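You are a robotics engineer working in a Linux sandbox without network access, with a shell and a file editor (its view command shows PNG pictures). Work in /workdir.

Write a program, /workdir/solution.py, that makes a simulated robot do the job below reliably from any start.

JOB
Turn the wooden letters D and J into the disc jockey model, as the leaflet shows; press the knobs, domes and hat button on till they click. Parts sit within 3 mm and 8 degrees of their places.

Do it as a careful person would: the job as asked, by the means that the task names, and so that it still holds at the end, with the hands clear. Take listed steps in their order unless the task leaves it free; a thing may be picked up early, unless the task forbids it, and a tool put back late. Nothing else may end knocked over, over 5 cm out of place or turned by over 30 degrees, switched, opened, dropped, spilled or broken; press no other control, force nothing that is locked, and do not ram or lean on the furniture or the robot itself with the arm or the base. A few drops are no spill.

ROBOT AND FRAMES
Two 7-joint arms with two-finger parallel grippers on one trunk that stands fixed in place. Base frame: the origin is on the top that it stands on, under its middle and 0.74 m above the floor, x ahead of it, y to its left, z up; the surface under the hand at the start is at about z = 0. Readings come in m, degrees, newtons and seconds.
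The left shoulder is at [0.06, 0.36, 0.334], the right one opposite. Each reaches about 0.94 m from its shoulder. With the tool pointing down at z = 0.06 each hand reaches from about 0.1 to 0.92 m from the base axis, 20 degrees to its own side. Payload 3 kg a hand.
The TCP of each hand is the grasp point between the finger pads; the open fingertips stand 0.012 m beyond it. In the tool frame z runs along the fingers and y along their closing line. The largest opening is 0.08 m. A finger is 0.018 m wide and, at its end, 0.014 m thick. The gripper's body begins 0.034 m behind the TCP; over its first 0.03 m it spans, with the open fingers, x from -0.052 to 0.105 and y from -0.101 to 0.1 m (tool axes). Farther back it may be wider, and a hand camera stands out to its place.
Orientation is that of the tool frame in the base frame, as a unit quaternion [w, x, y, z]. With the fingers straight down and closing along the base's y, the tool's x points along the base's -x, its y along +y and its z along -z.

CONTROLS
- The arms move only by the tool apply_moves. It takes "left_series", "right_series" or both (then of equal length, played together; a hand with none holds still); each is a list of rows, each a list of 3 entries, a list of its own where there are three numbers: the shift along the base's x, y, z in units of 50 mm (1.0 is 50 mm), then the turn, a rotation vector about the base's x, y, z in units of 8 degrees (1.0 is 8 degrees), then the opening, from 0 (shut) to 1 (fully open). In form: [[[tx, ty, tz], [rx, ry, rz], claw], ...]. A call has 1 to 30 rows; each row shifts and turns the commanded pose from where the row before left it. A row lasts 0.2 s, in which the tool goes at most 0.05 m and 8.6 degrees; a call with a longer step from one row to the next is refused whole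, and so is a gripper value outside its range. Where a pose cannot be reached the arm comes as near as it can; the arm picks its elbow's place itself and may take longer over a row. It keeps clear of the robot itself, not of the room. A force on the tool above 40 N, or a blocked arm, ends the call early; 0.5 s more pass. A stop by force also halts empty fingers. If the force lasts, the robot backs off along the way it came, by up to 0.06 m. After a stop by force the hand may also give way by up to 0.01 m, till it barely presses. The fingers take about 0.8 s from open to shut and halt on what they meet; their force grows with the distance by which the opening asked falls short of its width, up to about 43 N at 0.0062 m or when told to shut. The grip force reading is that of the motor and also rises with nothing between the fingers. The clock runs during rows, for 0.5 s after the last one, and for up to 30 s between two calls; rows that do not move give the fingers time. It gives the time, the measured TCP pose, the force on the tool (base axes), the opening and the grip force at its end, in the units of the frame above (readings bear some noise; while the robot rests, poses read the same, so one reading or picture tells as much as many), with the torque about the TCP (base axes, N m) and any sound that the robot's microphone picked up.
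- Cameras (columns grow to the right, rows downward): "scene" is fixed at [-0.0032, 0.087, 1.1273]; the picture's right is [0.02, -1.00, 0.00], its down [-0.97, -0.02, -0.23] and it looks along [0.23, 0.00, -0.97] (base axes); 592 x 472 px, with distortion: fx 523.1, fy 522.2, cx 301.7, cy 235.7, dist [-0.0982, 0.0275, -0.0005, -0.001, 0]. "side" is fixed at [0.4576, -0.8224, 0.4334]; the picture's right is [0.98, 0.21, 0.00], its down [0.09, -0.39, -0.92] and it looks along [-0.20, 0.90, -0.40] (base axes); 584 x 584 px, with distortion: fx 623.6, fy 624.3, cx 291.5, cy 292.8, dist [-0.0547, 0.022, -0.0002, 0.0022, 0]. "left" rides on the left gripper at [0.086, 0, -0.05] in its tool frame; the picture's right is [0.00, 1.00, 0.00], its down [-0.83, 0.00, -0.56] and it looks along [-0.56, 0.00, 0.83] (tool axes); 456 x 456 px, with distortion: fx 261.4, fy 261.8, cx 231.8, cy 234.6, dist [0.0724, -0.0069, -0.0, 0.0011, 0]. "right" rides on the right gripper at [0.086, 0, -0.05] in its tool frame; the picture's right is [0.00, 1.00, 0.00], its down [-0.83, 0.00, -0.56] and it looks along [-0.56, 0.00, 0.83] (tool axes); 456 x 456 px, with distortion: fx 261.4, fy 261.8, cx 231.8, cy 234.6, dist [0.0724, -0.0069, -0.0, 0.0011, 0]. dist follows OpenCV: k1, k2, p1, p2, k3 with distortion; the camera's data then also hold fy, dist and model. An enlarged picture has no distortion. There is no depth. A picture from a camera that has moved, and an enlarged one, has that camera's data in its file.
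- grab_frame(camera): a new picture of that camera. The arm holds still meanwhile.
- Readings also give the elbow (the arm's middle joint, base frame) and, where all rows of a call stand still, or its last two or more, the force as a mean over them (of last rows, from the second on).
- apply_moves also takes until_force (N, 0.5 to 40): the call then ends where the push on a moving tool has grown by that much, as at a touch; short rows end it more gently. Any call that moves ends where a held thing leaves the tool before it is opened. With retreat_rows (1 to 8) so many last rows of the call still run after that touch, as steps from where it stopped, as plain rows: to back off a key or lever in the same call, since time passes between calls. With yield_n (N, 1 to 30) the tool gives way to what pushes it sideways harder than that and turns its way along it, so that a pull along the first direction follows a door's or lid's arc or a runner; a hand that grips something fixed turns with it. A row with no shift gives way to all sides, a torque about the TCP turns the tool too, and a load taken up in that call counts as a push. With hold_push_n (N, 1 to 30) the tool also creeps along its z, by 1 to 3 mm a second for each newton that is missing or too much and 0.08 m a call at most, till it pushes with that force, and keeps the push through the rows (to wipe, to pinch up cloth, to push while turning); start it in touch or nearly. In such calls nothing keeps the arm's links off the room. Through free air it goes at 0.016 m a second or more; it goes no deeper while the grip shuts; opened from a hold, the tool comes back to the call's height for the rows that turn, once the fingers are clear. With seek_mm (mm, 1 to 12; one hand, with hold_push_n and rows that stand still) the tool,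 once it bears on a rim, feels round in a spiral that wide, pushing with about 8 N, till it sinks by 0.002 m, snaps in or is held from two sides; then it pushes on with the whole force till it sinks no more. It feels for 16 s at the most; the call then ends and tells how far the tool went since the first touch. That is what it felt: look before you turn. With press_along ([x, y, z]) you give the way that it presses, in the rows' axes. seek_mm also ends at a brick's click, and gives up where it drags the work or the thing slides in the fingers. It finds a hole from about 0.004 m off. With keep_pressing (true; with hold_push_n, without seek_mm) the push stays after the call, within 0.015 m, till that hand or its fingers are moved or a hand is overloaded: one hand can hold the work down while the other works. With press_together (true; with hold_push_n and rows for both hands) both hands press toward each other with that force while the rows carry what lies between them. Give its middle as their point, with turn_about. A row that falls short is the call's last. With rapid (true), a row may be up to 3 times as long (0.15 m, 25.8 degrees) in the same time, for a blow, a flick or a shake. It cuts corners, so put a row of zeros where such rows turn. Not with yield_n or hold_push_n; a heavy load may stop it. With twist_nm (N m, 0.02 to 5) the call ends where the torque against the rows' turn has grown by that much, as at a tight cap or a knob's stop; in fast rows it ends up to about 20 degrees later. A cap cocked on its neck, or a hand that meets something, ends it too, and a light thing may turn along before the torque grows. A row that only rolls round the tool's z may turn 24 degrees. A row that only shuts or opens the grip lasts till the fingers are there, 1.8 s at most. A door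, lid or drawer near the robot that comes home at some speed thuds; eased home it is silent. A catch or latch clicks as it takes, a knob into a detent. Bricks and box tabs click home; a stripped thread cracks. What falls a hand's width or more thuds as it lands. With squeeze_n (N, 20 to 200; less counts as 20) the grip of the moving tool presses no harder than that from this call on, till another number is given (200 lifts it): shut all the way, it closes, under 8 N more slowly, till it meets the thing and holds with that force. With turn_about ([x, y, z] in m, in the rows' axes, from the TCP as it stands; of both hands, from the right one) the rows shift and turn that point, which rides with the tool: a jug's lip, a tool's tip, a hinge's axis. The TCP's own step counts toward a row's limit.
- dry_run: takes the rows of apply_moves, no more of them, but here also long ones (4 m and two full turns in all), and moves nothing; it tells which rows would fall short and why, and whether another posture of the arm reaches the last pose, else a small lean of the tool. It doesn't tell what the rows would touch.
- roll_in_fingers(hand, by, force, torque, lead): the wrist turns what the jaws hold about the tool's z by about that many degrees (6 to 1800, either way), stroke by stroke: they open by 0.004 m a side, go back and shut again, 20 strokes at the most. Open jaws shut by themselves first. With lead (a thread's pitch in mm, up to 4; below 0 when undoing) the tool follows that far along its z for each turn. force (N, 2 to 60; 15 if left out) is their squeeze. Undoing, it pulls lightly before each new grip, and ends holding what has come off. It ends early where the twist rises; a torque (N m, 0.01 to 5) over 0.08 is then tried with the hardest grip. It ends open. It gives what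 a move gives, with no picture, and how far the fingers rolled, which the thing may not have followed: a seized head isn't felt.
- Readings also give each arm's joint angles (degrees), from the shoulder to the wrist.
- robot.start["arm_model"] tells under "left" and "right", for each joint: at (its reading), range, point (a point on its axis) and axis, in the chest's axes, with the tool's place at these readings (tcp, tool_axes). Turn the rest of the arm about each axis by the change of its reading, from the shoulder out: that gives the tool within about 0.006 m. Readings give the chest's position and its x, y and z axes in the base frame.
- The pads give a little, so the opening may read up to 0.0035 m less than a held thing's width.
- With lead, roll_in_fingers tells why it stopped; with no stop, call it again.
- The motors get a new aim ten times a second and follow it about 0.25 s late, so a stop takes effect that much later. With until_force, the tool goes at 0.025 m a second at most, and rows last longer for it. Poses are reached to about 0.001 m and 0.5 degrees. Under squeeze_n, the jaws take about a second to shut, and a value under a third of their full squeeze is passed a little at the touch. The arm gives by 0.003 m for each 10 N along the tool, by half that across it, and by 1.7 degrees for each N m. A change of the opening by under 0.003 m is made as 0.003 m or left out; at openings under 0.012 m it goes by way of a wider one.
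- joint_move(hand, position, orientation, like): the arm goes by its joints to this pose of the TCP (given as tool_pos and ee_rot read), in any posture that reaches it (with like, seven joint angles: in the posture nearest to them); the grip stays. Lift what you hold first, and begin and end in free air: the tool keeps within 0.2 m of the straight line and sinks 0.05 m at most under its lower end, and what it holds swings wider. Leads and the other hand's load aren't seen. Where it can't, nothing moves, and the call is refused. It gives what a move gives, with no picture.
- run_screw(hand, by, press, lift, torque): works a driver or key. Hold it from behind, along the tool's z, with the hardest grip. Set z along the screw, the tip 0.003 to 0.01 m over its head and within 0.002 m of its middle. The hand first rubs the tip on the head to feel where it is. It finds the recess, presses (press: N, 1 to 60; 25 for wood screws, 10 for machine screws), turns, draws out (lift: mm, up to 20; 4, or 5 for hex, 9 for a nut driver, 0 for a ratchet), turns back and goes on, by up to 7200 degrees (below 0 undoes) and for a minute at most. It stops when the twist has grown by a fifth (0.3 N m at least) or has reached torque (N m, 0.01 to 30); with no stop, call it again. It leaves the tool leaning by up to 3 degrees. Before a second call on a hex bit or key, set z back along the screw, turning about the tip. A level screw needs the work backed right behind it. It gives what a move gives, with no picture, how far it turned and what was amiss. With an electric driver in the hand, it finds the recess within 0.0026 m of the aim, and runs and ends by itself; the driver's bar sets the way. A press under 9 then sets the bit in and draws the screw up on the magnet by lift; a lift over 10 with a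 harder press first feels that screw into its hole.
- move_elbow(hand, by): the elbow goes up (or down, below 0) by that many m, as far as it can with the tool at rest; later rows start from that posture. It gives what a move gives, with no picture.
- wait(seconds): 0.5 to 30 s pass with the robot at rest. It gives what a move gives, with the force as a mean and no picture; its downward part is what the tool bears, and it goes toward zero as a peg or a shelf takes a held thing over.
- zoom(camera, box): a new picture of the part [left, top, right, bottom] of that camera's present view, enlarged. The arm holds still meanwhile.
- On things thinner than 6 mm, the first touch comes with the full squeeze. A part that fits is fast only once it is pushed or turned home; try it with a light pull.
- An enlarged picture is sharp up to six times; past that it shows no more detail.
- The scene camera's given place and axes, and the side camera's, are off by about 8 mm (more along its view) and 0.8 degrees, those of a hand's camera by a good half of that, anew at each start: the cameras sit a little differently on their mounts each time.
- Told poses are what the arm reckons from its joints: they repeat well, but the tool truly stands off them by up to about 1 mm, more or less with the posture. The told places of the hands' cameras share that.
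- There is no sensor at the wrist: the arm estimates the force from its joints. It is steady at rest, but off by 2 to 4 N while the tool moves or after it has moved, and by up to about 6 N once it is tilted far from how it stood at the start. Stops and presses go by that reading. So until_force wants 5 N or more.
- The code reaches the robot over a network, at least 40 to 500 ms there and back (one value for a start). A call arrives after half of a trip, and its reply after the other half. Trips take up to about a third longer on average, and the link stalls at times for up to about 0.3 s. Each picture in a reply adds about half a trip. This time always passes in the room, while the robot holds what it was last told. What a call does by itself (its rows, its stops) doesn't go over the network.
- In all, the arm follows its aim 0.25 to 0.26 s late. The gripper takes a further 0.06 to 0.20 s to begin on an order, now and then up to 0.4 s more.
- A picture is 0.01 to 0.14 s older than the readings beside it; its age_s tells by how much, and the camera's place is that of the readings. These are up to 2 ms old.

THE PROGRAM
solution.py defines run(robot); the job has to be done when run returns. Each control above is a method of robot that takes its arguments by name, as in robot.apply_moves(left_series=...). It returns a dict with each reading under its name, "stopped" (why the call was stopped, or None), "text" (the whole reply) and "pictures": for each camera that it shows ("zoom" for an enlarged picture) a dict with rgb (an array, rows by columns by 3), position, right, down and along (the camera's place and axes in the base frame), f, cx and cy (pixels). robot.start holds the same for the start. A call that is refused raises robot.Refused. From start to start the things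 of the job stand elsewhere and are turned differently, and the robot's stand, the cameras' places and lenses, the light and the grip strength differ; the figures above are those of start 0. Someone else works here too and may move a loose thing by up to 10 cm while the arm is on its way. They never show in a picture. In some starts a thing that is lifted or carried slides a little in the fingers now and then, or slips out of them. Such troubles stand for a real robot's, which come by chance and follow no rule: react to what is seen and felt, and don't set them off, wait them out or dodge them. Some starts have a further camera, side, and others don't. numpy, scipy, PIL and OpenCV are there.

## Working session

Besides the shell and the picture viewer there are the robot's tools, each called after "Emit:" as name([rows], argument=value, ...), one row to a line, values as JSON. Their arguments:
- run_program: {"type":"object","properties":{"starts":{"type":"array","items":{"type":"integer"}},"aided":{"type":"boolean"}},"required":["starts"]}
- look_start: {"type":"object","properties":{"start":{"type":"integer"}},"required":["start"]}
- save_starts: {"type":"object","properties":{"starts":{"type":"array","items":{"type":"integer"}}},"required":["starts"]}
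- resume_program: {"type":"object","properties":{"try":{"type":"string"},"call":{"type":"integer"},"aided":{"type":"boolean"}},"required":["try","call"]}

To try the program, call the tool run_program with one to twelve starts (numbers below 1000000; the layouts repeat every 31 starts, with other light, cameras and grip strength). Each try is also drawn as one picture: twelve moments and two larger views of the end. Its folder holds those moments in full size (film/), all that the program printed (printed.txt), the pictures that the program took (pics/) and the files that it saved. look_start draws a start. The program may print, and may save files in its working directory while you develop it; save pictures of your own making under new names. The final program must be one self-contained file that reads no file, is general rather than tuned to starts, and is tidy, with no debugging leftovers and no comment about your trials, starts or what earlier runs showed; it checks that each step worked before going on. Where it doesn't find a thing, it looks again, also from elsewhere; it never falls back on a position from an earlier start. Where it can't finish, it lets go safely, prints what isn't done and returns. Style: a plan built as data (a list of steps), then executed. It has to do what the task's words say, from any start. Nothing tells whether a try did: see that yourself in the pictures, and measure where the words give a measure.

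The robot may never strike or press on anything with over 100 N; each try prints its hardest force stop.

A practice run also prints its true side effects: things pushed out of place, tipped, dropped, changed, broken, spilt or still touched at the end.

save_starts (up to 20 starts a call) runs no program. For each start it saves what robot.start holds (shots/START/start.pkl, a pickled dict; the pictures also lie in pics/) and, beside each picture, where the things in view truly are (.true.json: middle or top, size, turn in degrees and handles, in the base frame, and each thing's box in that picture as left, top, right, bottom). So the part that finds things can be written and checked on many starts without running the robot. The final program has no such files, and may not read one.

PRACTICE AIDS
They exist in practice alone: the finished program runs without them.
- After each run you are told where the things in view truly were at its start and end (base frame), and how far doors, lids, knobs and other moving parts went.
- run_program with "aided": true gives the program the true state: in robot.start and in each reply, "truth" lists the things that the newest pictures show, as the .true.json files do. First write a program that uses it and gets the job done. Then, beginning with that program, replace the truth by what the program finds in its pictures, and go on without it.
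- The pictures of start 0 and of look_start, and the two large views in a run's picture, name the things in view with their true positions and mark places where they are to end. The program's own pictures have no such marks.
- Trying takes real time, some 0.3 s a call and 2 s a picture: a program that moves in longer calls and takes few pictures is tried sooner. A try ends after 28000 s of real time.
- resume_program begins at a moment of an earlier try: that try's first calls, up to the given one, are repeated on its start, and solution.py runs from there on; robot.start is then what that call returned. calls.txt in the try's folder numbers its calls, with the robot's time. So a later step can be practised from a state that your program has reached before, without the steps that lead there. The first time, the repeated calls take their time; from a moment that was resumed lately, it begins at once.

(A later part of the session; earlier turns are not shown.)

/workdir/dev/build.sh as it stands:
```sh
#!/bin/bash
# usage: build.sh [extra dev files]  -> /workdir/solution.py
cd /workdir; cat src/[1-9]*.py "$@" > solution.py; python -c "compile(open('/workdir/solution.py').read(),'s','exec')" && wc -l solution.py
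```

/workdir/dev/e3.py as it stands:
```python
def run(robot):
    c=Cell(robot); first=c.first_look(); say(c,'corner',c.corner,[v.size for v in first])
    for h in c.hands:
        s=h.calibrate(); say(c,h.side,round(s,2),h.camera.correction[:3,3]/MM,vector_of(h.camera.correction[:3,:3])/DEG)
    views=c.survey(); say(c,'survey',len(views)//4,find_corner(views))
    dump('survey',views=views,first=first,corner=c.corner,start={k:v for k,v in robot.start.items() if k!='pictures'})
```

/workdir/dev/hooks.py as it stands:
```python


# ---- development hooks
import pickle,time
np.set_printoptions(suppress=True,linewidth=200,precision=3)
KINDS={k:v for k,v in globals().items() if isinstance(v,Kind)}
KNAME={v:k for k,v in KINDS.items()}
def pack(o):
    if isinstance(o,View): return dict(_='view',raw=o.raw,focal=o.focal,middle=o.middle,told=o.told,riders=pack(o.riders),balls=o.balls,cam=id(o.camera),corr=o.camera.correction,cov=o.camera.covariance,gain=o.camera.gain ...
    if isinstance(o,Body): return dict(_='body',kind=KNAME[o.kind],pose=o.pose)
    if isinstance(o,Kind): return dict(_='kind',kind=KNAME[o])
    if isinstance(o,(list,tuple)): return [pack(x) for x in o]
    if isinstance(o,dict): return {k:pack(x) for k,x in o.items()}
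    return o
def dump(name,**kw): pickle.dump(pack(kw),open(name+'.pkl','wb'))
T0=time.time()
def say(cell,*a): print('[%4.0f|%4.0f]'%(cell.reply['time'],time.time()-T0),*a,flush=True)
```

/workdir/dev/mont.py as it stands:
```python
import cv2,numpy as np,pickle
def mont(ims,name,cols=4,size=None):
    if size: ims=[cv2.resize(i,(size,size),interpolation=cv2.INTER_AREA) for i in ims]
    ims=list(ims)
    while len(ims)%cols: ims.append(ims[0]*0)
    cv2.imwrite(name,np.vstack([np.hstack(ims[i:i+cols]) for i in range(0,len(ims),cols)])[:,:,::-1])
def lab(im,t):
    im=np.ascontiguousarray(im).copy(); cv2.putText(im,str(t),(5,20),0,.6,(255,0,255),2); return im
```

```bash
cd /workdir; cat src/45_fit.py src/55_room.py src/60_hand.py src/70_cell.py
```

```text
def spread(shift, angle):
    """A covariance of small motions, from the likely shift in mm and turn in degrees (one value, or one per axis)."""
    return np.diag(np.r_[np.broadcast_to(shift, 3) * MM, np.broadcast_to(angle, 3) * DEG]) ** 2


LOOSE = spread(15, 20)
FINE_REACHES = (1.5, 0.8, 0.4)
WIDE_REACHES = (5, 3) + FINE_REACHES


@dataclass
class Fit:
    motion: np.ndarray      # takes the bodies from where they were thought to be to where they show
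    covariance: np.ndarray
    support: np.ndarray     # per view, the weight of the edges that were found and of all that were sought
    lesson: tuple           # the camera's correction and its covariance after this fit

    @property
    def share(self):
        return self.support[:, 0].sum() / max(self.support[:, 1].sum(), 1e-6)


def fit_edges(sightings, others=(), prior=LOOSE, reaches=WIDE_REACHES, count=160, wobble=0.3, blur=0.06, learn=False):
    """Moves rigid groups of bodies, one group for each view, all by one motion until their edges match the pictures.

    Each view may be off by a wobble of its own, and each edge by a blur (in mm, like the reaches of the search).
    With learn, the mount of the camera that took all the views is estimated along with it.
    """
    camera = sightings[0][0].camera
    correction = camera.correction
    pivot = sightings[0][1][0].centre
    size = 12 + 3 * len(sightings)
    stiffness = np.diag(np.full(size, (wobble * MM) ** -2))
    stiffness[:6, :6] = np.linalg.inv(prior)
    stiffness[6:12, 6:12] = np.linalg.inv(camera.covariance)
    state = np.zeros(size)
    for reach in reaches:
        motion = nudged(np.eye(4), state[:6], pivot)
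        rows, support = [], np.zeros((len(sightings), 2))
        for index, (view, bodies) in enumerate(sightings):
            own = slice(12 + 3 * index, 15 + 3 * index)
            group = [body.moved(shifted(motion, state[own])) for body in bodies]
            found = [(body, visible_edges(view, body, [b for b in group if b is not body] + list(others), count))
                     for body in group]
            edges = Edges(*(np.concatenate([getattr(e, name) for _, e in found]) for name in vars(found[0][1])))
            if len(edges.share) < 4:
                continue
            points = np.vstack([carry(body.pose, e.points(body.shape)) for body, e in found])
            pixels, depth = view.project(points)
            scale = view.focal[0] * MM / np.median(depth)
            offsets, clarity = match_edges(view, edges, pixels, max(2.5, reach * scale))
            jacobian = np.zeros((len(points), size))
            jacobian[:, :6] = motion_jacobian(view, points, edges.across, pivot + state[:3])
            jacobian[:, own] = jacobian[:, :3]
            if learn:
                by_eye = -motion_jacobian(view, points, edges.across, view.eye)
                jacobian[:, 6:12] = (by_eye.reshape(-1, 3) @ view.pose[:3, :3]).reshape(-1, 6)
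            noise = max(0.7, max(blur, reach / 4) * scale)
            rows.append((jacobian / noise, (offsets + jacobian @ state) / noise,
                         clarity * edges.weight * min(1, 30 / len(points))))
            close = np.abs(offsets) < max(1.5, 0.3 * scale)
            support[index] = edges.weight @ (close * np.minimum(1, 2 * clarity)), edges.weight.sum()
        information = stiffness
        if rows:
            jacobian, wanted, weight = map(np.concatenate, zip(*rows))
            for width, power in ((3, 1), (2, 1), (1.5, 1), (1.5, 2), (1.5, 2)):
                trust = weight / (1 + ((wanted - jacobian @ state) / width) ** 2) ** power
                information = stiffness + jacobian.T @ (jacobian * trust[:, None])
                state = np.linalg.solve(information, jacobian.T @ (trust * wanted))
        camera.correction = correction @ frame(rot_of(state[9:12]), state[6:9])
    covariance = np.linalg.inv(information)
    lesson, camera.correction = (camera.correction, covariance[6:12, 6:12]), correction
    return Fit(nudged(np.eye(4), state[:6], pivot), covariance[:6, :6], support, lesson)

# ----------------------------------------------------------------------------
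# The room
# ----------------------------------------------------------------------------

TABLE = np.array([0.8, 1.4])
LEAFLET = Kind(painted('white', prism([(0, 0), (200, 0), (200, 5), (166, 262), (160, 262)], 420)))
LEAFLET_FROM_CORNER = np.array([-0.215, -0.7, 0])


def warmth(rgb):
    return np.log((rgb[..., 0] + 8) / (rgb[..., 2] + 8))


def find_corner(views):
    """The table's far left corner, from where its warm wood gives way to the pale walls and the leaflet."""
    pairs = []
    for step in (0.012, 0.025):
        pairs += [((-step, y, 0), (step, y, 0)) for y in np.arange(-1.38, 0, 0.03) if abs(y + 0.7) > 0.3]
        pairs += [((x, -step, 0), (x, step, 0)) for x in np.arange(-0.7, 0, 0.03)]
        slope = np.array([0.16, 0, 0.26])
        pairs += [LEAFLET_FROM_CORNER + y * Y + [-step * X, step / 2 * unit(slope)] for y in np.arange(-0.2, 0.21, 0.02)]
        pairs += [LEAFLET_FROM_CORNER + share * slope + np.outer([0.21 + step, 0.21 - step / 2], side * Y)
                  for share in np.arange(0.03, 0.5, 0.05) for side in (1, -1)]
    pairs = np.array(pairs)
    corners = np.stack(np.meshgrid(np.arange(0.5, 0.95, 0.006), np.arange(0.4, 1.1, 0.006), [0]), -1).reshape(-1, 3)
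    score = np.zeros(len(corners))
    for view in views:
        for chunk in np.array_split(np.arange(len(corners)), 8):
            pixels, depth = view.project(corners[chunk, None, None] + pairs)
            warm = warmth(view.sample(pixels, 1.5))
            seen = (view.holds(pixels) & (depth > 0.1)).all(-1)
            score[chunk] += (seen * np.clip(warm[..., 0] - warm[..., 1] - 0.03, -0.15, 0.15)).sum(-1)
    return corners[score.argmax()]

# ----------------------------------------------------------------------------
# A hand with its arm and its camera
# ----------------------------------------------------------------------------

ROW_TIME, ROW_SHIFT, ROW_TURN, MAX_ROWS = 0.2, 0.05, 8 * DEG, 30
TOOL_DOWN = np.diag([-1.0, 1.0, -1.0])
HAND_BLOCKS = Kind(painted('white', *(box_corners(box[None]) / MM for box in HAND_BOXES)))


class Setback(Exception):
    """Something didn't go as planned; the step may be tried again."""


class Hand:
    def __init__(self, cell, side):
        start = cell.robot.start
        self.cell, self.side = cell, side
        self.chain = Chain(side, start)
        self.camera = Camera()
        self.optics = start['pictures'][side]
        self.asked_opening = start[f'{side}_gripper_width']
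        self.load = None  # the part between the fingers, with its pose in the tool frame
        self.parked = False
        self.offsets = []

    def reading(self, name):
        return np.array(self.cell.reply[f'{self.side}_{name}'], float)

    @property
    def other(self):
        return next(hand for hand in self.cell.hands if hand is not self)

    @property
    def q(self):
        return self.chain.from_reading(self.reading('joint angles'))

    @property
    def pose(self):
        return frame(Rotation.from_quat(np.roll(self.reading('ee_rot'), -1)).as_matrix(), self.reading('tool_pos'))

    @property
    def opening(self):
        return float(self.reading('gripper_width'))

    def balls(self, q=None):
        return np.c_[self.chain.balls(self.chain.links(self.q if q is None else q)), BALL_RADIUS]

    def riding_balls(self):
        """Balls in the tool frame round the fingers and what they hold."""
        balls = [finger_balls(self.opening)]
        if self.load:
            cloud = self.load.cloud
            cells = cloud[np.unique(np.round(cloud / 0.016), axis=0, return_index=True)[1]]
            balls.append(np.c_[cells, np.full(len(cells), 0.012)])
        return np.vstack(balls)

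    def fingers(self, pose, opening=None):
        half = (self.opening if opening is None else opening) / 2
        return [Body(FINGER, pose @ frame(turn(2, angle)) @ frame(pos=half * Y)) for angle in (0, np.pi)]

    # -- seeing

    def snap(self, box):
        """An enlarged picture, placed in the same frame as the arm's own readings."""
        picture = dict(self.cell.call('zoom', camera=self.side, box=[float(b) for b in box])['pictures']['zoom'])
        if len(self.offsets) < 24:
            self.offsets.append(picture['position'] - carry(self.pose, CAMERA_MOUNT[:3, 3]))
        picture['position'] = picture['position'] - np.mean(self.offsets, 0)
        view = View(picture, self.camera, balls=np.vstack([self.balls()[BALL_LINK < 5], self.other.balls()]))
        view.riders = self.fingers(view.tool) + self.other.fingers(self.other.pose) + [Body(HAND_BLOCKS, self.other.pose)]
        return view

    def zoom_on(self, points, margin):
        """A picture of points with a margin round them."""
        local = carry(inverse(self.pose @ CAMERA_MOUNT @ self.camera.correction), points)
        flat = local[:, :2] / np.maximum(local[:, 2:], 0.02)
        flat *= 1 + self.optics['dist'][0] * np.minimum(np.sum(flat ** 2, 1, keepdims=True), 2)
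        size = min(self.optics['rgb'].shape[:2])
        pixels = np.clip(flat * self.optics['f'] + [self.optics['cx'], self.optics['cy']], 0, size)
        half = np.ptp(pixels, axis=0).max() / 2 + margin * self.optics['f'] / max(np.median(local[:, 2]), 0.05)
        half = np.clip(half, size / 12, size / 2)
        middle = np.clip((pixels.min(0) + pixels.max(0)) / 2, half, size - half)
        return self.snap([*(middle - half), *(middle + half)])

    def tiles(self, count):
        step = min(self.optics['rgb'].shape[:2]) / count
        return [self.snap(np.array([i, j, i + 1, j + 1]) * step) for i in range(count) for j in range(count)]

    def calibrate(self):
        """Finds how the camera sits on the hand from the fingers, at two openings."""
        sightings = []
        for opening in (0.02, MAX_OPENING):
            self.grip(opening)
            for index, finger in enumerate(self.fingers(self.pose)):
                view = self.zoom_on(carry(finger.pose, [[0, 0.007, 0]]), 0.023)
                sightings.append((view, self.fingers(view.tool)))
                view.riders = []
        for reaches in ((9, 6, 4, 2.5), (3, 1.5, 0.8, 0.4, 0.4)):
            fit = fit_edges(sightings, prior=spread(0.05, 0.01), reaches=reaches, wobble=0.05, blur=0.25, learn=True)
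            self.camera.correction = fit.lesson[0]
        self.camera.covariance = fit.lesson[1] * 4
        return fit.share

    # -- moving

    def rows(self, shift, rotation, count):
        claw = float(np.clip(self.asked_opening / MAX_OPENING, 0, 1))
        return [[(shift / count / ROW_SHIFT).tolist(), (rotation / count / ROW_TURN).tolist(), claw]] * count

    def play(self, rows, **options):
        self.parked = False
        return self.cell.call('apply_moves', **{f'{self.side}_series': rows}, **options)

    def grip(self, opening):
        self.asked_opening = min(opening, MAX_OPENING)
        return self.play(self.rows(np.zeros(3), np.zeros(3), 1))

    def glide(self, goal, speed=0.15, start=None, **options):
        """Moves the tool straight to a pose; gives the reason if the move was stopped."""
        start = self.pose if start is None else start
        shift, rotation = goal[:3, 3] - start[:3, 3], vector_of(goal[:3, :3] @ start[:3, :3].T)
        count = max(1, int(np.ceil(max(norm(shift) / (speed * ROW_TIME), norm(rotation) / (0.8 * ROW_TURN)))))
        rows = self.rows(shift, rotation, count)
        for first in range(0, count, MAX_ROWS):
            stopped = self.play(rows[first:first + MAX_ROWS], **options)['stopped']
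            if stopped:
                return stopped

    def postures(self, space, poses, costs, extra, samples=24):
        """Postures clear of everything that reach any of the poses, with the pose's index, the best first."""
        q, valid = self.chain.solve(poses, samples)
        which, q = np.nonzero(valid)[0], q[valid]
        order = np.argsort(np.asarray(costs)[which] + self.chain.awkwardness(q) + 0.3 * travel_of(q, self.q))[:3000]
        for batch in np.array_split(order, len(order) // 100 + 1):
            if len(batch):
                room, own = space.arm_gaps(self.chain, q[batch], extra)
                yield from ((q[i], which[i]) for i in batch[(room > 0.015) & (own > 0.018)])

    def travel(self, space, goal):
        """Goes to a posture through free air; tells whether it got there."""
        route = find_route(self.chain, space, self.q, goal, self.riding_balls(), self.cell.rng)
        for q in route or ():
            pose = self.chain.tool(q)
            self.parked = False
            try:
                reply = self.cell.call('joint_move', hand=self.side, position=pose[:3, 3].tolist(),
                                       orientation=np.roll(Rotation.from_matrix(pose[:3, :3]).as_quat(), 1).tolist(),
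                                       like=self.chain.to_reading(q))
            except self.cell.robot.Refused:
                return False
            if reply['stopped']:
                raise Setback(f'the {self.side} arm was stopped on its way: {reply["stopped"]}')
            if travel_of(self.q, q) > 0.45:
                return False
        return route is not None

    def go_to_any(self, poses, costs):
        """Goes to the best of several tool poses; gives its index, or None."""
        space, tried = self.cell.space(self), []
        for q, index in self.postures(space, poses, costs, self.riding_balls()):
            if all(travel_of(q, other) > 0.15 for other in tried):
                if self.travel(space, q):
                    return index
                tried.append(q)
                if len(tried) == 6:
                    break

    def rest_postures(self):
        """Folded high over the shoulder, the most outward first."""
        outward = 1 if self.side == 'left' else -1
        return np.array([[outward * yaw * DEG, -0.75, 0, -2.25, 0, 1.6, roll * DEG]
                         for yaw in range(75, -16, -15) for roll in (0, 90, -90)])

    def rest_posture(self):
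        space = Space(self.cell.fixtures, np.zeros((0, 3)), self.cell.bounds, np.array([[9.0, 0, 0, 0]]))
        q = self.rest_postures()
        return q[np.argmax(np.minimum(space.arm_gaps(self.chain, q, self.riding_balls())[0], 0.035))]

    def park(self):
        if not self.parked:
            goal = self.rest_posture()
            if not any(self.travel(self.cell.space(self), goal) for _ in range(2)):
                poses = shifted(self.chain.tool(goal), self.cell.rng.normal(0, 0.03, (20, 3)))
                if self.go_to_any(poses, np.zeros(len(poses))) is None:
                    raise Setback(f'the {self.side} arm finds no way to its rest')
            self.parked = True


def camera_poses(point, directions, distances, leans):
    """Tool poses from which the camera sees a point from the given directions, so many degrees off the tool's z."""
    poses, origins = [], []
    for index, direction in enumerate(directions):
        for lean in leans:
            upright_rot = rot_onto(turn(1, -lean * DEG) @ Z, -direction)
            rots = rot_of(np.outer(np.arange(12) * 30 * DEG, direction)) @ upright_rot
            for distance in distances:
                poses.append(frame(rots, point + distance * direction - rots @ CAMERA_MOUNT[:3, 3]))
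                origins += [(index, distance)] * 12
    poses, origins = np.concatenate(poses), np.array(origins)
    return poses, origins[:, 0].astype(int), origins[:, 1]

class Cell:
    """The robot and what it knows of its surroundings."""

    def __init__(self, robot):
        self.robot, self.reply = robot, robot.start
        self.rng = np.random.default_rng(1)
        self.hands = [Hand(self, side) for side in ('left', 'right')]
        self.corner, self.doubt = None, 0.0
        self.fixtures, self.things = [], []
        self.clutter = np.zeros((0, 3))

    def call(self, name, **arguments):
        reply = getattr(self.robot, name)(**arguments)
        self.reply = {**self.reply, **reply}
        return reply

    @property
    def bounds(self):
        return self.corner - self.doubt

    def space(self, hand, without=(), other_q=None):
        bodies = [body for body in self.fixtures + self.things if body not in without]
        other = hand.other
        pose = other.pose if other_q is None else other.chain.tool(other_q)
        riding = other.riding_balls()
        balls = np.vstack([other.balls(other_q), np.c_[carry(pose, riding[:, :3]), riding[:, 3]]])
        return Space(bodies, self.clutter, self.bounds, balls)

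    def set_room(self, views, doubt):
        self.corner, self.doubt = find_corner(views), doubt
        self.fixtures = [Body(LEAFLET, frame(pos=self.corner + LEAFLET_FROM_CORNER))]

    def first_look(self):
        views = [View(self.call('zoom', camera=name, box=[0, 0, *picture['rgb'].shape[1::-1]])['pictures']['zoom'],
                      Camera()) for name, picture in self.robot.start['pictures'].items()]
        self.set_room(views, 0.03)
        return views

    def overview(self, hand, eye, target, tiles=2):
        """Pictures of the table from about a given place."""
        offsets = np.array([(0, 0, 0), (-0.06, 0, 0.03), (0, -0.07 * np.sign(eye[1]), 0), (0, 0, 0.08)])
        options = [camera_poses(target, [unit(eye + offset - target)], [norm(eye + offset - target)], (22, 32))[0]
                   for offset in offsets]
        hand.other.park()
        if hand.go_to_any(np.concatenate(options), np.repeat([0, 0.6, 0.6, 0.8], len(options[0]))) is None:
            return []
        return hand.tiles(tiles)

    def survey(self):
        views = []
        middle = self.corner[1] - TABLE[1] / 2
        for hand, side in zip(self.hands, (1, -1)):
            for x, y in ((0.2, 0.16), (0.46, 0.16), (0.5, 0.47), (0.26, 0.5)):
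                eye = np.array([x, middle + side * y, 0.42])
                views += self.overview(hand, eye, np.array([0.18 + 0.45 * x, eye[1] - 0.02 * side, 0]))
        return views
```

```bash
cd /workdir; cat dev/load.py dev/fake.py; dev/build.sh dev/hooks.py dev/e3.py
```

```text
import glob,os,pickle,sys
_d=os.path.dirname(os.path.abspath(__file__))
for _f in sorted(glob.glob(_d+'/../src/[1-9]*.py')): exec(compile(open(_f).read(),_f,'exec'))
from mont import *
def start(s): return pickle.load(open(f'{_d}/../shots/{s}/start.pkl','rb'))
def proj(pic,P):
    C=np.array([pic['right'],pic['down'],pic['along']]); X=(np.asarray(P,float)-pic['position'])@C.T
    u=X[...,:2]/X[...,2:]
    if 'dist' in pic:
        k=pic['dist'];r=(u**2).sum(-1,keepdims=True);u=u*(1+k[0]*r+k[1]*r*r)
    return u*[pic['f'],pic.get('fy',pic['f'])]+[pic['cx'],pic['cy']],X[...,2]
def ray(pic,uv):
    u0=(np.asarray(uv,float)-[pic['cx'],pic['cy']])/[pic['f'],pic.get('fy',pic['f'])];u=u0
    if 'dist' in pic:
        k=pic['dist']
        for i in range(10): r=(u**2).sum(-1,keepdims=True);u=u0/(1+k[0]*r+k[1]*r*r)
    return u[...,:1]*pic['right']+u[...,1:]*pic['down']+pic['along']
def tri(obs):
    A=np.zeros((3,3));b=np.zeros(3)
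    for pic,uv in obs:
        d=unit(ray(pic,uv));M=np.eye(3)-np.outer(d,d);A+=M;b+=M@pic['position']
    P=np.linalg.solve(A,b);return P.round(4),[float(norm(proj(pic,P)[0]-uv).round(1)) for pic,uv in obs]
def onz(pic,uv,z=0):
    d=ray(pic,uv);return (pic['position']+d*((z-pic['position'][2])/d[...,2:])).round(4)
def ortho(pic,z=0,res=.002,x=(.85,-.2),y=(1.0,-.9)):
    X,Y=np.meshgrid(np.arange(x[0],x[1],-res),np.arange(y[0],y[1],-res),indexing='ij')
    u,d=proj(pic,np.stack([X,Y,X*0+z],-1));u[d<0]=-9
    return cv2.remap(pic['rgb'],u[...,0].astype('f4'),u[...,1].astype('f4'),cv2.INTER_LINEAR)
def undist(p):
    K=np.array([[p['f'],0,p['cx']],[0,p.get('fy',p['f']),p['cy']],[0,0,1]]);q=dict(p);q['rgb']=cv2.undistort(p['rgb'],K,np.array(p['dist']));q.pop('dist');return q
np.set_printoptions(suppress=True,linewidth=200,precision=3)
def truth(s):
    import json
    T={}
    for cam in ('scene','side','left','right'):
        try:
            for t in json.load(open(f'{_d}/../shots/{s}/pics/000_{cam}.true.json'))['things']:
                if not any(np.allclose(u['centre'],t['centre']) for u in T.get(t['name'],[])): T.setdefault(t['name'],[]).append(t)
        except FileNotFoundError: pass
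    return T
KINDS={k:v for k,v in globals().items() if isinstance(v,Kind)}
KNAME={v:k for k,v in KINDS.items()}
def unpack(o,cams):
    if isinstance(o,dict):
        t=o.get('_')
        if t=='view':
            if o['cam'] not in cams: c=cams[o['cam']]=Camera();c.correction,c.covariance,c.gain=o['corr'],o['cov'],o['gain']
            v=View.__new__(View);v.raw=o['raw'];v.focal=o['focal'];v.middle=o['middle'];v.told=o['told'];v.riders=unpack(o['riders'],cams);v.balls=o['balls'];v.camera=cams[o['cam']];v.blurs={};v.size=np.array(v.raw.shape[1::-1]);return v
        if t=='body': return Body(KINDS[o['kind']],o['pose'])
        if t=='kind': return KINDS[o['kind']]
        return {k:unpack(x,cams) for k,x in o.items()}
    if isinstance(o,list): return [unpack(x,cams) for x in o]
    return o
def undump(f,cams=None): return unpack(pickle.load(open(f,'rb')),{} if cams is None else cams)
def overlay(v,bodies,others=(),scale=1,col=(0,255,255),n=300):
    im=cv2.resize(np.clip(v.rgb,0,255).astype('u1'),None,fx=scale,fy=scale,interpolation=cv2.INTER_CUBIC)
    for b in bodies:
        e=visible_edges(v,b,[o for o in list(bodies)+list(others) if o is not b],n)
        for p in v.project(carry(b.pose,e.points(b.shape)))[0]: cv2.circle(im,tuple(np.round(((p+.5)*scale-.5)*8).astype(int)),7*scale,(255,0,0) if b.kind is HEADPHONES else col,-1,cv2.LINE_AA,3)
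    return im
"""Offline stand-in for the robot: kinematics, crude contacts, z-buffer pictures."""
from load import *
import copy
RGB={'yellow':(215,175,30),'green':(70,150,70),'blue':(40,75,180),'purple':(105,55,160),'teal':(40,160,160),'red':(200,40,38),'orange':(230,105,35),'pink':(225,115,165),'wood':(185,135,80),'white':(205,203,200),'black':(40,38,38),'grey':(150,150,150),'hole':(45,35,30)}
PAL=np.array([RGB[k] for k in COLOUR_INDEX],float)
_F={}
def faces(shape):
    if shape not in _F:
        out=[];T=shape.triangles
        for pl,pc in zip(shape.planes,shape.plane_piece):
            t=T[(T[:,3]==pc)&(T[:,4:]@pl[:3]>1-1e-6)][:,:3].astype(int);P=shape.corners[np.unique(t)]
            if len(P)<3: continue
            c=P.mean(0);u=unit(P[0]-c);v=np.cross(pl[:3],u);out.append((P[np.argsort(np.arctan2((P-c)@v,(P-c)@u))],pl[:3].astype(float),shape.colours[pc]))
        _F[shape]=(out,np.array([o[1] for o in out]),np.array([o[0][0] for o in out]))
    return _F[shape]
def clipz(P,z=.015):
    if P[:,2].min()>z: return P
    o=[]
    for a,b in zip(P,np.roll(P,-1,0)):
        if a[2]>z:o.append(a)
        if (a[2]>z)!=(b[2]>z): o.append(a+(b-a)*(z-a[2])/(b[2]-a[2]))
    return np.array(o)
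LIGHT=unit([.3,.4,1.])
def render(pose,f,cx,cy,W,H,bodies,corner,rng,tints={}):
    S=2;f*=S;cx=(cx+.5)*S-.5;cy=(cy+.5)*S-.5;W*=S;H*=S
    xs=((np.arange(W)-cx)/f).astype('f4');ys=((np.arange(H)-cy)/f).astype('f4');inv=np.zeros((H,W),'f4');idx=np.zeros((H,W),'i2');cols=[np.array([150,146,140.])]
    def face(P,n,col):
        P=clipz(P)
        if len(P)<3: return
        u=P[:,:2]/P[:,2:]*f+[cx,cy];lo=np.maximum(np.floor(u.min(0)),0).astype(int);hi=np.minimum(np.ceil(u.max(0))+1,[W,H]).astype(int)
        if (hi<=lo).any(): return
        n=(n/(n@P[0])).astype('f4');X_,Y_=xs[None,lo[0]:hi[0]],ys[lo[1]:hi[1],None];d=n[0]*X_+(n[1]*Y_+n[2]);m=d>inv[lo[1]:hi[1],lo[0]:hi[0]]
        if len(P)>8:
            k=np.zeros(m.shape,'u1');cv2.fillConvexPoly(k,np.round((u-lo)*16).astype('i4'),1,8,4);m&=k>0
        else:
            c=P.mean(0)
            for e in np.cross(P,np.roll(P,-1,0)):
                e=(e*np.sign(e@c)).astype('f4');m&=e[0]*X_>=-(e[1]*Y_+e[2])
        inv[lo[1]:hi[1],lo[0]:hi[0]][m]=d[m];idx[lo[1]:hi[1],lo[0]:hi[0]][m]=len(cols);cols.append(col)
    I=inverse(pose);x,y=corner[:2]
    face(carry(I,[(x,y,0),(x-.8,y,0),(x-.8,y-1.4,0),(x,y-1.4,0)]),I[:3,2],np.array([175,153,124.]))
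    for b in bodies:
        T=I@b.pose;c=carry(T,b.shape.centre);r=b.shape.radius
        if c[2]<-r or (c[2]>r*1.2 and ((abs(c[0]/c[2]-xs.mean())>np.ptp(xs)/2+r*2/(c[2]-r)) or (abs(c[1]/c[2]-ys.mean())>np.ptp(ys)/2+r*2/(c[2]-r)))): continue
        F,N,P0=faces(b.shape);Nc=N@T[:3,:3].T;Nw=N@b.pose[:3,:3].T
        for i in np.nonzero(np.sum(Nc*carry(T,P0),1)<-1e-7)[0]: face(carry(T,F[i][0]),Nc[i],tints.get(b.kind,PAL[F[i][2]])*(.62+.38*Nw[i]@LIGHT))
    im=cv2.resize(np.array(cols,'f4')[idx],(W//S,H//S),interpolation=cv2.INTER_AREA)
    return np.clip(im+rng.normal(0,1.5,im.shape[:2]+(1,)),0,255).astype('u1')
class Refused(Exception): pass
class Fake:
    Refused=Refused
    def __init__(s,n,corner,bodies=(),blank=False,tints={},seed=0,start_=None):
        s.start=start_ or start(n);s.corner=np.array(corner);s.bodies=list(bodies);s.blank=blank;s.rng=np.random.default_rng(seed);s.t=0;s.tints=tints;s.n=0
        s.bodies.append(Body(LEAFLET,frame(pos=s.corner+LEAFLET_FROM_CORNER)))
        s.H=('left','right');s.ch={h:Chain(h,s.start) for h in s.H};s.q={h:s.ch[h].from_reading(s.start[h+'_joint angles']) for h in s.H};s.w={h:.08 for h in s.H};s.held={h:None for h in s.H}
        s.mount={h:frame(rot_of(s.rng.normal(0,.25*DEG,3)),s.rng.normal(0,2.5*MM,3)) for h in s.H};s.warn=[];s.hook=None
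    def tool(s,h): return s.ch[h].tool(s.q[h])
    def read(s,stopped=None,sound=None):
        r=dict(time=s.t,stopped=stopped,text='' if not sound else 'sound: '+sound,pictures={})
        if sound: r['sound']=sound
        for h in s.H:
            T=s.tool(h);r.update({h+'_tool_pos':T[:3,3].tolist(),h+'_ee_rot':np.roll(Rotation.from_matrix(T[:3,:3]).as_quat(),1).tolist(),h+'_joint angles':s.ch[h].to_reading(s.q[h]),h+'_gripper_width':s.w[h],h+'_contact_force':[0,0,0],h+'_torque':[0,0,0],h+'_grip_force':40 if s.held[h] else 0})
        return r
    def fingers(s,h): return [Body(FINGER,s.tool(h)@frame(turn(2,a))@frame(pos=s.w[h]/2*Y)) for a in(0,np.pi)]
    def space(s,h):
        o='left' if h=='right' else 'right';c=s.ch[o];held=[x[0] for x in s.held.values() if x]
        keep=~ON_HAND&(BALL_LINK<8)
        return Space([b for b in s.bodies if b not in held],np.zeros((0,3)),s.corner,np.c_[c.balls(c.links(s.q[o])),BALL_RADIUS-.01][keep])
    def check(s,h,sp,what):
        a,b=sp.arm_gaps(s.ch[h],s.q[h][None]);g=sp.hand_gaps(s.tool(h),s.w[h])
        if min(a[0],b[0])<-.002 or min(g)<-.0012: s.warn.append((s.n,what,h,a[0].round(4),b[0].round(4),g.round(4)));print('  !! contact',s.warn[-1])
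    def ride(s,h):
        if s.held[h]: s.held[h][0].pose=s.tool(h)@s.held[h][1]
    def joint_move(s,hand,position,orientation,like=None):
        s.n+=1;c=s.ch[hand];T=frame(Rotation.from_quat(np.roll(orientation,-1)).as_matrix(),position)
        if s.rng.random()<.03: raise Refused('it found no way there')
        q,ok=c.follow((c.from_reading(like)+s.rng.normal(0,.03,7))[None],T)
        if not ok[0]: q,ok=c.follow(c.from_reading(like)[None],T)
        if not ok[0]: raise Refused('no posture')
        q0=s.q[hand];sp=s.space(hand);s.t+=1.2+.025*abs(q[0]-q0).max()/DEG;k=len(s.warn)
        for u in np.linspace(0,1,10)[1:]:
            s.q[hand]=q0+u*(q[0]-q0)
            if len(s.warn)==k: s.check(hand,sp,'joint')
        s.ride(hand)
        if s.hook: s.hook(s,hand,'joint')
        return s.read()
    def wait(s,seconds): s.t+=seconds;return s.read()
    def dry_run(s,**kw): return {}
    def blocked(s,h): return False
    def released(s,h,b): pass
    def apply_moves(s,left_series=None,right_series=None,**kw):
        s.n+=1;h='left' if left_series else 'right';rows=left_series or right_series;assert len(rows)<=30;c=s.ch[h];T=s.tool(h);sp=s.space(h);s.t+=.6;k=len(s.warn);s.sound=None
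        for d,w,claw in rows:
            assert norm(np.array(d))<=1.0001 and norm(np.array(w))<=1.07 and 0<=claw<=1
            s.t+=.2
            if any(d) or any(w):
                T=frame(rot_of(np.array(w)*8*DEG)@T[:3,:3],T[:3,3]+np.array(d)*.05);q,ok=c.follow(s.q[h][None],T)
                if not ok[0]: print('  !! row short',h,s.n);s.warn.append((s.n,'short'));return s.read('the arm was blocked')
                s.q[h]=q[0];s.ride(h)
                if s.blocked(h,kw): return s.read('touch',s.sound)
                if len(s.warn)==k: s.check(h,sp,'line')
            want=claw*.08
            if s.held[h] and want>s.w[h]: b=s.held[h][0];s.held[h]=None;s.released(h,b)
            if not s.held[h]:
                if want<s.w[h]-1e-4:
                    s.t+=.8
                    for b in s.bodies:
                        P=carry(inverse(T),b.cloud);P=P[(abs(P[:,0])<.009)&(P[:,2]>-.006)&(P[:,2]<.012)&(abs(P[:,1])<s.w[h]/2+.001)]
                        if len(P)>2 and np.ptp(P[:,1])>want:
                            want=np.ptp(P[:,1]);b.pose=shifted(b.pose,-T[:3,1]*(P[:,1].max()+P[:,1].min())/2);s.held[h]=(b,inverse(T)@b.pose);break
                s.w[h]=want
        if s.hook: s.hook(s,h,'line')
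        return s.read(None,s.sound)
    def zoom(s,camera,box):
        s.n+=1;s.t+=.3;p=s.start['pictures'][camera];H,W=p['rgb'].shape[:2];assert box[0]>=-1e-6 and box[1]>=-1e-6 and box[2]<=W+1e-6 and box[3]<=H+1e-6,box
        told=s.tool(camera)@CAMERA_MOUNT if camera in s.H else View(p,None).told
        u=(np.reshape(box,(2,2))-[p['cx'],p['cy']])/p['f'];m=u.mean(0);m=m/(1+p['dist'][0]*(m@m));f=p['f']*W/(box[2]-box[0]);cx,cy=np.array([W,H])/2-m*f
        if s.blank: rgb=np.zeros((H,W,3),'u1')
        else: rgb=render(told@s.mount.get(camera,np.eye(4)),f,cx,cy,W,H,s.bodies+s.fingers('left')+s.fingers('right'),s.corner,s.rng,s.tints)
        return dict(text='',stopped=None,pictures={'zoom':dict(rgb=rgb,f=f,cx=cx,cy=cy,position=told[:3,3],right=told[:3,0],down=told[:3,1],along=told[:3,2])})
DESK_AT={0:(.255,.402),1:(.305,.152),2:(.255,.402),3:(.305,.352),4:(.305,.252),5:(.305,.452),6:(.305,.352),7:(.305,.252),8:(.305,.552),9:(.305,.152),10:(.305,.352),11:(.305,.252),12:(.255,.402),13:(.305,.402),14:(.305,.452),15:(.305,.552),16:(.305,.402),17:(.305,.552),18:(.305,.452),19:(.305,.152),20:(.255,.402),21:(.305,.402),22:(.305,.152),23:(.255,.402),24:(.305,.252),25:(.305,.502),26:(.255,.352),27:(.305,.352),28:(.255,.402),29:(.305,.402),30:(.305,.552)}
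def true_corner(n): return np.r_[np.array(DESK_AT[n%31])+(.42,.375),0]
1287 solution.py
```

Emit:
run_program(starts=[0,19,8,22,3,7])

```text
start 0: the program ran to its end; ended at 66 s after 61 calls; force stops 0; side effects: none; picture: runs/009_start0/film.png
truly, at the start (base frame, m): model stage middle [0.222, 0.081, 0.015], turned -26.0 degrees; toy speaker middle [0.39, 0.457, 0.041], turned 105.0 degrees; desk leg middle [0.283, 0.243, 0.037], turned 120.0 degrees; toy speaker middle [0.442, 0.349, 0.039], turned -103.0 degrees; desk leg middle [0.321, 0.306, 0.037], turned 165.0 degrees; toy record middle [0.164, 0.524, 0.005], turned -62.0 degrees; desk top middle [0.255, 0.402, 0.015], turned -90.0 degrees; mixer block middle [0.524, 0.418, 0.011], turned 15.0 degrees; trouser block middle [0.413, -0.03, 0.028], turned 65.0 degrees; shirt block middle [0.208, -0.218, 0.03], turned 88.0 degrees; reaching arm middle [0.205, -0.285, 0.012], turned -90.0 degrees; raised arm middle [0.485, -0.145, 0.008], turned -124.0 degrees; j-shaped head middle [0.233, -0.34, 0.031], turned 13.0 degrees; d-shaped hat middle [0.338, -0.216, 0.031], turned 145.0 degrees; toy headphones middle [0.427, -0.324, 0.013], turned -97.0 degrees; mixer knob middle [0.218, 0.301, 0.014], turned -38.0 degrees
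truly, at the end (base frame, m): model stage middle [0.222, 0.081, 0.015], turned -26.0 degrees; toy speaker middle [0.39, 0.457, 0.041], turned 105.0 degrees; desk leg middle [0.283, 0.243, 0.037], turned 120.0 degrees; toy speaker middle [0.442, 0.349, 0.039], turned -103.0 degrees; desk leg middle [0.321, 0.306, 0.037], turned 165.0 degrees; toy record middle [0.164, 0.524, 0.005], turned -62.0 degrees; desk top middle [0.255, 0.402, 0.015], turned -90.0 degrees; mixer block middle [0.524, 0.418, 0.011], turned 15.0 degrees; trouser block middle [0.413, -0.03, 0.028], turned 65.0 degrees; shirt block middle [0.208, -0.218, 0.03], turned 88.0 degrees; reaching arm middle [0.205, -0.285, 0.012], turned -90.0 degrees; raised arm middle [0.485, -0.145, 0.008], turned -124.0 degrees; j-shaped head middle [0.233, -0.34, 0.031], turned 13.0 degrees; d-shaped hat middle [0.338, -0.216, 0.031], turned 145.0 degrees; toy headphones middle [0.427, -0.324, 0.013], turned -97.0 degrees; mixer knob middle [0.218, 0.301, 0.014], turned -38.0 degrees
[   0|   5] corner [0.68  0.772 0.   ] [array([592, 476]), array([456, 456]), array([456, 456]), array([584, 584])]
[   7|  11] left 0.86 [-2.545  3.882  2.737] [ 0.21  -0.013  0.527]
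[  13|  18] right 0.85 [-1.906 -3.131  2.871] [0.006 0.07  0.057]
[  64|  82] survey 8 [0.68  0.784 0.   ]

start 19: the program ran to its end; ended at 40 s after 58 calls; force stops 0; side effects: none; picture: runs/009_start19/film.png
truly, at the start (base frame, m): model stage middle [0.335, -0.196, 0.015], turned 20.0 degrees; toy speaker middle [0.423, 0.217, 0.041], turned 60.0 degrees; desk leg middle [0.415, -0.05, 0.031], turned 177.0 degrees; toy record middle [0.531, 0.25, 0.005], turned -144.0 degrees; toy speaker middle [0.44, 0.025, 0.041], turned -90.0 degrees; desk leg middle [0.365, 0.148, 0.037], turned -85.0 degrees; toy record middle [0.522, 0.142, 0.005], turned 39.0 degrees; desk top middle [0.305, 0.152, 0.015], turned -90.0 degrees; mixer block middle [0.237, 0.284, 0.011], turned 158.0 degrees; trouser block middle [0.556, -0.503, 0.028], turned 134.0 degrees; shirt block middle [0.24, -0.455, 0.03], turned -90.0 degrees; reaching arm middle [0.256, -0.535, 0.012], turned -90.0 degrees; raised arm middle [0.47, -0.339, 0.025], turned 83.0 degrees; j-shaped head middle [0.47, -0.417, 0.037], turned -152.0 degrees; d-shaped hat middle [0.366, -0.42, 0.031], turned 20.0 degrees; toy headphones middle [0.362, -0.598, 0.025], turned 154.0 degrees
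truly, at the end (base frame, m): model stage middle [0.335, -0.196, 0.015], turned 20.0 degrees; toy speaker middle [0.423, 0.217, 0.041], turned 60.0 degrees; desk leg middle [0.415, -0.05, 0.031], turned 177.0 degrees; toy record middle [0.531, 0.25, 0.005], turned -144.0 degrees; toy speaker middle [0.44, 0.025, 0.041], turned -90.0 degrees; desk leg middle [0.365, 0.148, 0.037], turned -85.0 degrees; toy record middle [0.522, 0.142, 0.005], turned 39.0 degrees; desk top middle [0.305, 0.152, 0.015], turned -90.0 degrees; mixer block middle [0.237, 0.284, 0.011], turned 158.0 degrees; trouser block middle [0.556, -0.503, 0.028], turned 134.0 degrees; shirt block middle [0.24, -0.455, 0.03], turned -90.0 degrees; reaching arm middle [0.256, -0.535, 0.012], turned -90.0 degrees; raised arm middle [0.47, -0.339, 0.025], turned 83.0 degrees; j-shaped head middle [0.47, -0.417, 0.037], turned -152.0 degrees; d-shaped hat middle [0.366, -0.42, 0.031], turned 20.0 degrees; toy headphones middle [0.362, -0.598, 0.025], turned 154.0 degrees
[   0|   4] corner [0.728 0.532 0.   ] [array([592, 476]), array([456, 456]), array([456, 456]), array([584, 584])]
[   6|  11] left 0.89 [ 1.912 -2.093 -0.114] [ 0.025 -0.263  0.076]
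[  10|  15] right 0.87 [3.238 4.25  0.739] [ 0.555  0.125 -0.156]
[  39|  64] survey 8 [0.728 0.532 0.   ]

start 8: the program ran to its end; ended at 44 s after 61 calls; force stops 0; side effects: none; picture: runs/009_start8/film.png
truly, at the start (base frame, m): model stage middle [0.319, 0.244, 0.015], turned -88.0 degrees; toy speaker middle [0.265, 0.707, 0.035], turned 70.0 degrees; desk leg middle [0.401, 0.687, 0.031], turned 129.0 degrees; toy record middle [0.197, 0.341, 0.005], turned -1.0 degrees; toy speaker middle [0.569, 0.529, 0.035], turned -124.0 degrees; desk leg middle [0.372, 0.54, 0.037], turned -90.0 degrees; toy record middle [0.411, 0.62, 0.011], turned -105.0 degrees; desk top middle [0.305, 0.552, 0.015], turned -90.0 degrees; mixer block middle [0.191, 0.633, 0.014], turned 80.0 degrees; trouser block middle [0.535, -0.096, 0.012], turned -85.0 degrees; shirt block middle [0.259, -0.076, 0.03], turned -89.0 degrees; reaching arm middle [0.14, -0.125, 0.006], turned 15.0 degrees; raised arm middle [0.088, 0.115, 0.008], turned -82.0 degrees; j-shaped head middle [0.189, 0.153, 0.031], turned -163.0 degrees; d-shaped hat middle [0.298, -0.029, 0.031], turned -97.0 degrees; toy headphones middle [0.381, -0.213, 0.029], turned 157.0 degrees
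truly, at the end (base frame, m): model stage middle [0.319, 0.244, 0.015], turned -88.0 degrees; toy speaker middle [0.265, 0.707, 0.035], turned 70.0 degrees; desk leg middle [0.401, 0.687, 0.031], turned 129.0 degrees; toy record middle [0.197, 0.341, 0.005], turned -1.0 degrees; toy speaker middle [0.569, 0.529, 0.035], turned -124.0 degrees; desk leg middle [0.372, 0.54, 0.037], turned -90.0 degrees; toy record middle [0.411, 0.62, 0.011], turned -105.0 degrees; desk top middle [0.305, 0.552, 0.015], turned -90.0 degrees; mixer block middle [0.191, 0.633, 0.014], turned 80.0 degrees; trouser block middle [0.535, -0.096, 0.012], turned -85.0 degrees; shirt block middle [0.259, -0.076, 0.03], turned -89.0 degrees; reaching arm middle [0.14, -0.125, 0.006], turned 15.0 degrees; raised arm middle [0.088, 0.115, 0.008], turned -82.0 degrees; j-shaped head middle [0.189, 0.153, 0.031], turned -163.0 degrees; d-shaped hat middle [0.298, -0.029, 0.031], turned -97.0 degrees; toy headphones middle [0.381, -0.213, 0.029], turned 157.0 degrees
[   0|   4] corner [0.734 0.928 0.   ] [array([592, 476]), array([456, 456]), array([456, 456]), array([584, 584])]
[   4|  10] left 0.87 [ 1.658 -1.243 -1.989] [ 0.132  0.414 -0.151]
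[   8|  14] right 0.89 [-0.786 -0.646  2.096] [-0.001 -0.377  0.156]
[  44|  69] survey 8 [0.734 0.928 0.   ]

start 22: the program ran to its end; ended at 40 s after 60 calls; force stops 0; side effects: none; picture: runs/009_start22/film.png
truly, at the start (base frame, m): model stage middle [0.353, -0.17, 0.015], turned -90.0 degrees; toy speaker middle [0.203, 0.307, 0.035], turned -63.0 degrees; desk leg middle [0.208, -0.092, 0.031], turned -29.0 degrees; toy record middle [0.305, 0.295, 0.005], turned -1.0 degrees; toy speaker middle [0.311, 0.008, 0.041], turned -115.0 degrees; desk leg middle [0.392, 0.135, 0.037], turned 78.0 degrees; toy record middle [0.419, 0.315, 0.005], turned 136.0 degrees; desk top middle [0.305, 0.152, 0.015], turned -90.0 degrees; mixer block middle [0.407, 0.198, 0.017], turned -46.0 degrees; trouser block middle [0.225, -0.338, 0.034], turned 50.0 degrees; shirt block middle [0.233, -0.486, 0.03], turned -165.0 degrees; reaching arm middle [0.255, -0.535, 0.012], turned -90.0 degrees; raised arm middle [0.301, -0.319, 0.021], turned 88.0 degrees; j-shaped head middle [0.546, -0.459, 0.031], turned 95.0 degrees; d-shaped hat middle [0.339, -0.404, 0.031], turned 47.0 degrees; toy headphones middle [0.377, -0.508, 0.017], turned -19.0 degrees
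truly, at the end (base frame, m): model stage middle [0.353, -0.17, 0.015], turned -90.0 degrees; toy speaker middle [0.203, 0.307, 0.035], turned -63.0 degrees; desk leg middle [0.208, -0.092, 0.031], turned -29.0 degrees; toy record middle [0.305, 0.295, 0.005], turned -1.0 degrees; toy speaker middle [0.311, 0.008, 0.041], turned -115.0 degrees; desk leg middle [0.392, 0.135, 0.037], turned 78.0 degrees; toy record middle [0.419, 0.315, 0.005], turned 136.0 degrees; desk top middle [0.305, 0.152, 0.015], turned -90.0 degrees; mixer block middle [0.407, 0.198, 0.017], turned -46.0 degrees; trouser block middle [0.225, -0.338, 0.034], turned 50.0 degrees; shirt block middle [0.233, -0.486, 0.03], turned -165.0 degrees; reaching arm middle [0.255, -0.535, 0.012], turned -90.0 degrees; raised arm middle [0.301, -0.319, 0.021], turned 88.0 degrees; j-shaped head middle [0.546, -0.459, 0.031], turned 95.0 degrees; d-shaped hat middle [0.339, -0.404, 0.031], turned 47.0 degrees; toy headphones middle [0.377, -0.508, 0.017], turned -19.0 degrees
[   0|   4] corner [0.728 0.556 0.   ] [array([592, 476]), array([456, 456]), array([456, 456]), array([584, 584])]
[   5|  10] left 0.9 [-1.244 -0.216  1.803] [ 0.253 -0.187  0.204]
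[   8|  15] right 0.87 [-2.316  4.274  2.323] [0.413 0.191 0.263]
[  39|  65] survey 8 [0.728 0.544 0.   ]

start 3: the program ran to its end; ended at 44 s after 60 calls; force stops 0; side effects: none; picture: runs/009_start3/film.png
truly, at the start (base frame, m): model stage middle [0.334, 0.035, 0.015], turned -84.0 degrees; toy speaker middle [0.54, 0.314, 0.035], turned -86.0 degrees; desk leg middle [0.333, 0.504, 0.031], turned 117.0 degrees; toy record middle [0.566, 0.38, 0.005], turned -10.0 degrees; toy speaker middle [0.309, 0.214, 0.041], turned 168.0 degrees; desk leg middle [0.362, 0.271, 0.037], turned -130.0 degrees; toy record middle [0.191, 0.136, 0.005], turned 100.0 degrees; desk top middle [0.305, 0.352, 0.015], turned -90.0 degrees; mixer block middle [0.394, 0.514, 0.011], turned 151.0 degrees; trouser block middle [0.206, -0.049, 0.028], turned -113.0 degrees; shirt block middle [0.238, -0.207, 0.03], turned 164.0 degrees; reaching arm middle [0.255, -0.335, 0.012], turned -90.0 degrees; raised arm middle [0.424, -0.245, 0.025], turned 82.0 degrees; j-shaped head middle [0.421, -0.424, 0.01], turned -12.0 degrees; d-shaped hat middle [0.355, -0.221, 0.031], turned -163.0 degrees; toy headphones middle [0.548, -0.322, 0.011], turned -165.0 degrees
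truly, at the end (base frame, m): model stage middle [0.334, 0.035, 0.015], turned -84.0 degrees; toy speaker middle [0.54, 0.314, 0.035], turned -86.0 degrees; desk leg middle [0.333, 0.504, 0.031], turned 117.0 degrees; toy record middle [0.566, 0.38, 0.005], turned -10.0 degrees; toy speaker middle [0.309, 0.214, 0.041], turned 168.0 degrees; desk leg middle [0.362, 0.271, 0.037], turned -130.0 degrees; toy record middle [0.191, 0.136, 0.005], turned 100.0 degrees; desk top middle [0.305, 0.352, 0.015], turned -90.0 degrees; mixer block middle [0.394, 0.514, 0.011], turned 151.0 degrees; trouser block middle [0.206, -0.049, 0.028], turned -113.0 degrees; shirt block middle [0.238, -0.207, 0.03], turned 164.0 degrees; reaching arm middle [0.255, -0.335, 0.012], turned -90.0 degrees; raised arm middle [0.424, -0.245, 0.025], turned 82.0 degrees; j-shaped head middle [0.421, -0.424, 0.01], turned -12.0 degrees; d-shaped hat middle [0.355, -0.221, 0.031], turned -163.0 degrees; toy headphones middle [0.548, -0.322, 0.011], turned -165.0 degrees
[   0|   4] corner [0.716 0.718 0.   ] [array([592, 476]), array([456, 456]), array([456, 456]), array([584, 584])]
[   5|   9] left 0.86 [-0.276  1.713  5.241] [ 0.269 -0.225 -0.304]
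[   8|  15] right 0.87 [ 4.087  1.529 -1.179] [0.548 0.076 0.318]
[  44|  69] survey 8 [0.71  0.712 0.   ]

start 7: the program ran to its end; ended at 39 s after 59 calls; force stops 0; side effects: none; picture: runs/009_start7/film.png
truly, at the start (base frame, m): model stage middle [0.329, -0.079, 0.015], turned -93.0 degrees; toy speaker middle [0.486, 0.43, 0.035], turned -12.0 degrees; desk leg middle [0.542, 0.183, 0.031], turned 56.0 degrees; toy record middle [0.398, 0.402, 0.005], turned -153.0 degrees; toy speaker middle [0.474, 0.045, 0.035], turned -178.0 degrees; desk leg middle [0.372, 0.24, 0.037], turned -90.0 degrees; toy record middle [0.194, 0.021, 0.005], turned -109.0 degrees; desk top middle [0.305, 0.252, 0.015], turned -90.0 degrees; mixer block middle [0.244, 0.106, 0.017], turned -142.0 degrees; trouser block middle [0.469, -0.505, 0.012], turned 167.0 degrees; shirt block middle [0.24, -0.355, 0.03], turned -90.0 degrees; reaching arm middle [0.256, -0.435, 0.012], turned -90.0 degrees; raised arm middle [0.571, -0.312, 0.008], turned 164.0 degrees; j-shaped head middle [0.563, -0.431, 0.031], turned -159.0 degrees; d-shaped hat middle [0.337, -0.355, 0.031], turned 171.0 degrees; toy headphones middle [0.353, -0.304, 0.017], turned -53.0 degrees
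truly, at the end (base frame, m): model stage middle [0.329, -0.079, 0.015], turned -93.0 degrees; toy speaker middle [0.486, 0.43, 0.035], turned -12.0 degrees; desk leg middle [0.542, 0.183, 0.031], turned 56.0 degrees; toy record middle [0.398, 0.402, 0.005], turned -153.0 degrees; toy speaker middle [0.474, 0.045, 0.035], turned -178.0 degrees; desk leg middle [0.372, 0.24, 0.037], turned -90.0 degrees; toy record middle [0.194, 0.021, 0.005], turned -109.0 degrees; desk top middle [0.305, 0.252, 0.015], turned -90.0 degrees; mixer block middle [0.244, 0.106, 0.017], turned -142.0 degrees; trouser block middle [0.469, -0.505, 0.012], turned 167.0 degrees; shirt block middle [0.24, -0.355, 0.03], turned -90.0 degrees; reaching arm middle [0.256, -0.435, 0.012], turned -90.0 degrees; raised arm middle [0.571, -0.312, 0.008], turned 164.0 degrees; j-shaped head middle [0.563, -0.431, 0.031], turned -159.0 degrees; d-shaped hat middle [0.337, -0.355, 0.031], turned 171.0 degrees; toy headphones middle [0.353, -0.304, 0.017], turned -53.0 degrees
[   0|   4] corner [0.734 0.628 0.   ] [array([592, 476]), array([456, 456]), array([456, 456]), array([584, 584])]
[   5|  10] left 0.86 [-0.067  4.936  1.342] [-0.159 -0.308 -0.092]
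[   9|  15] right 0.88 [-3.224 -3.182 -4.447] [0.324 0.017 0.177]
[  38|  62] survey 8 [0.728 0.628 0.   ]
```

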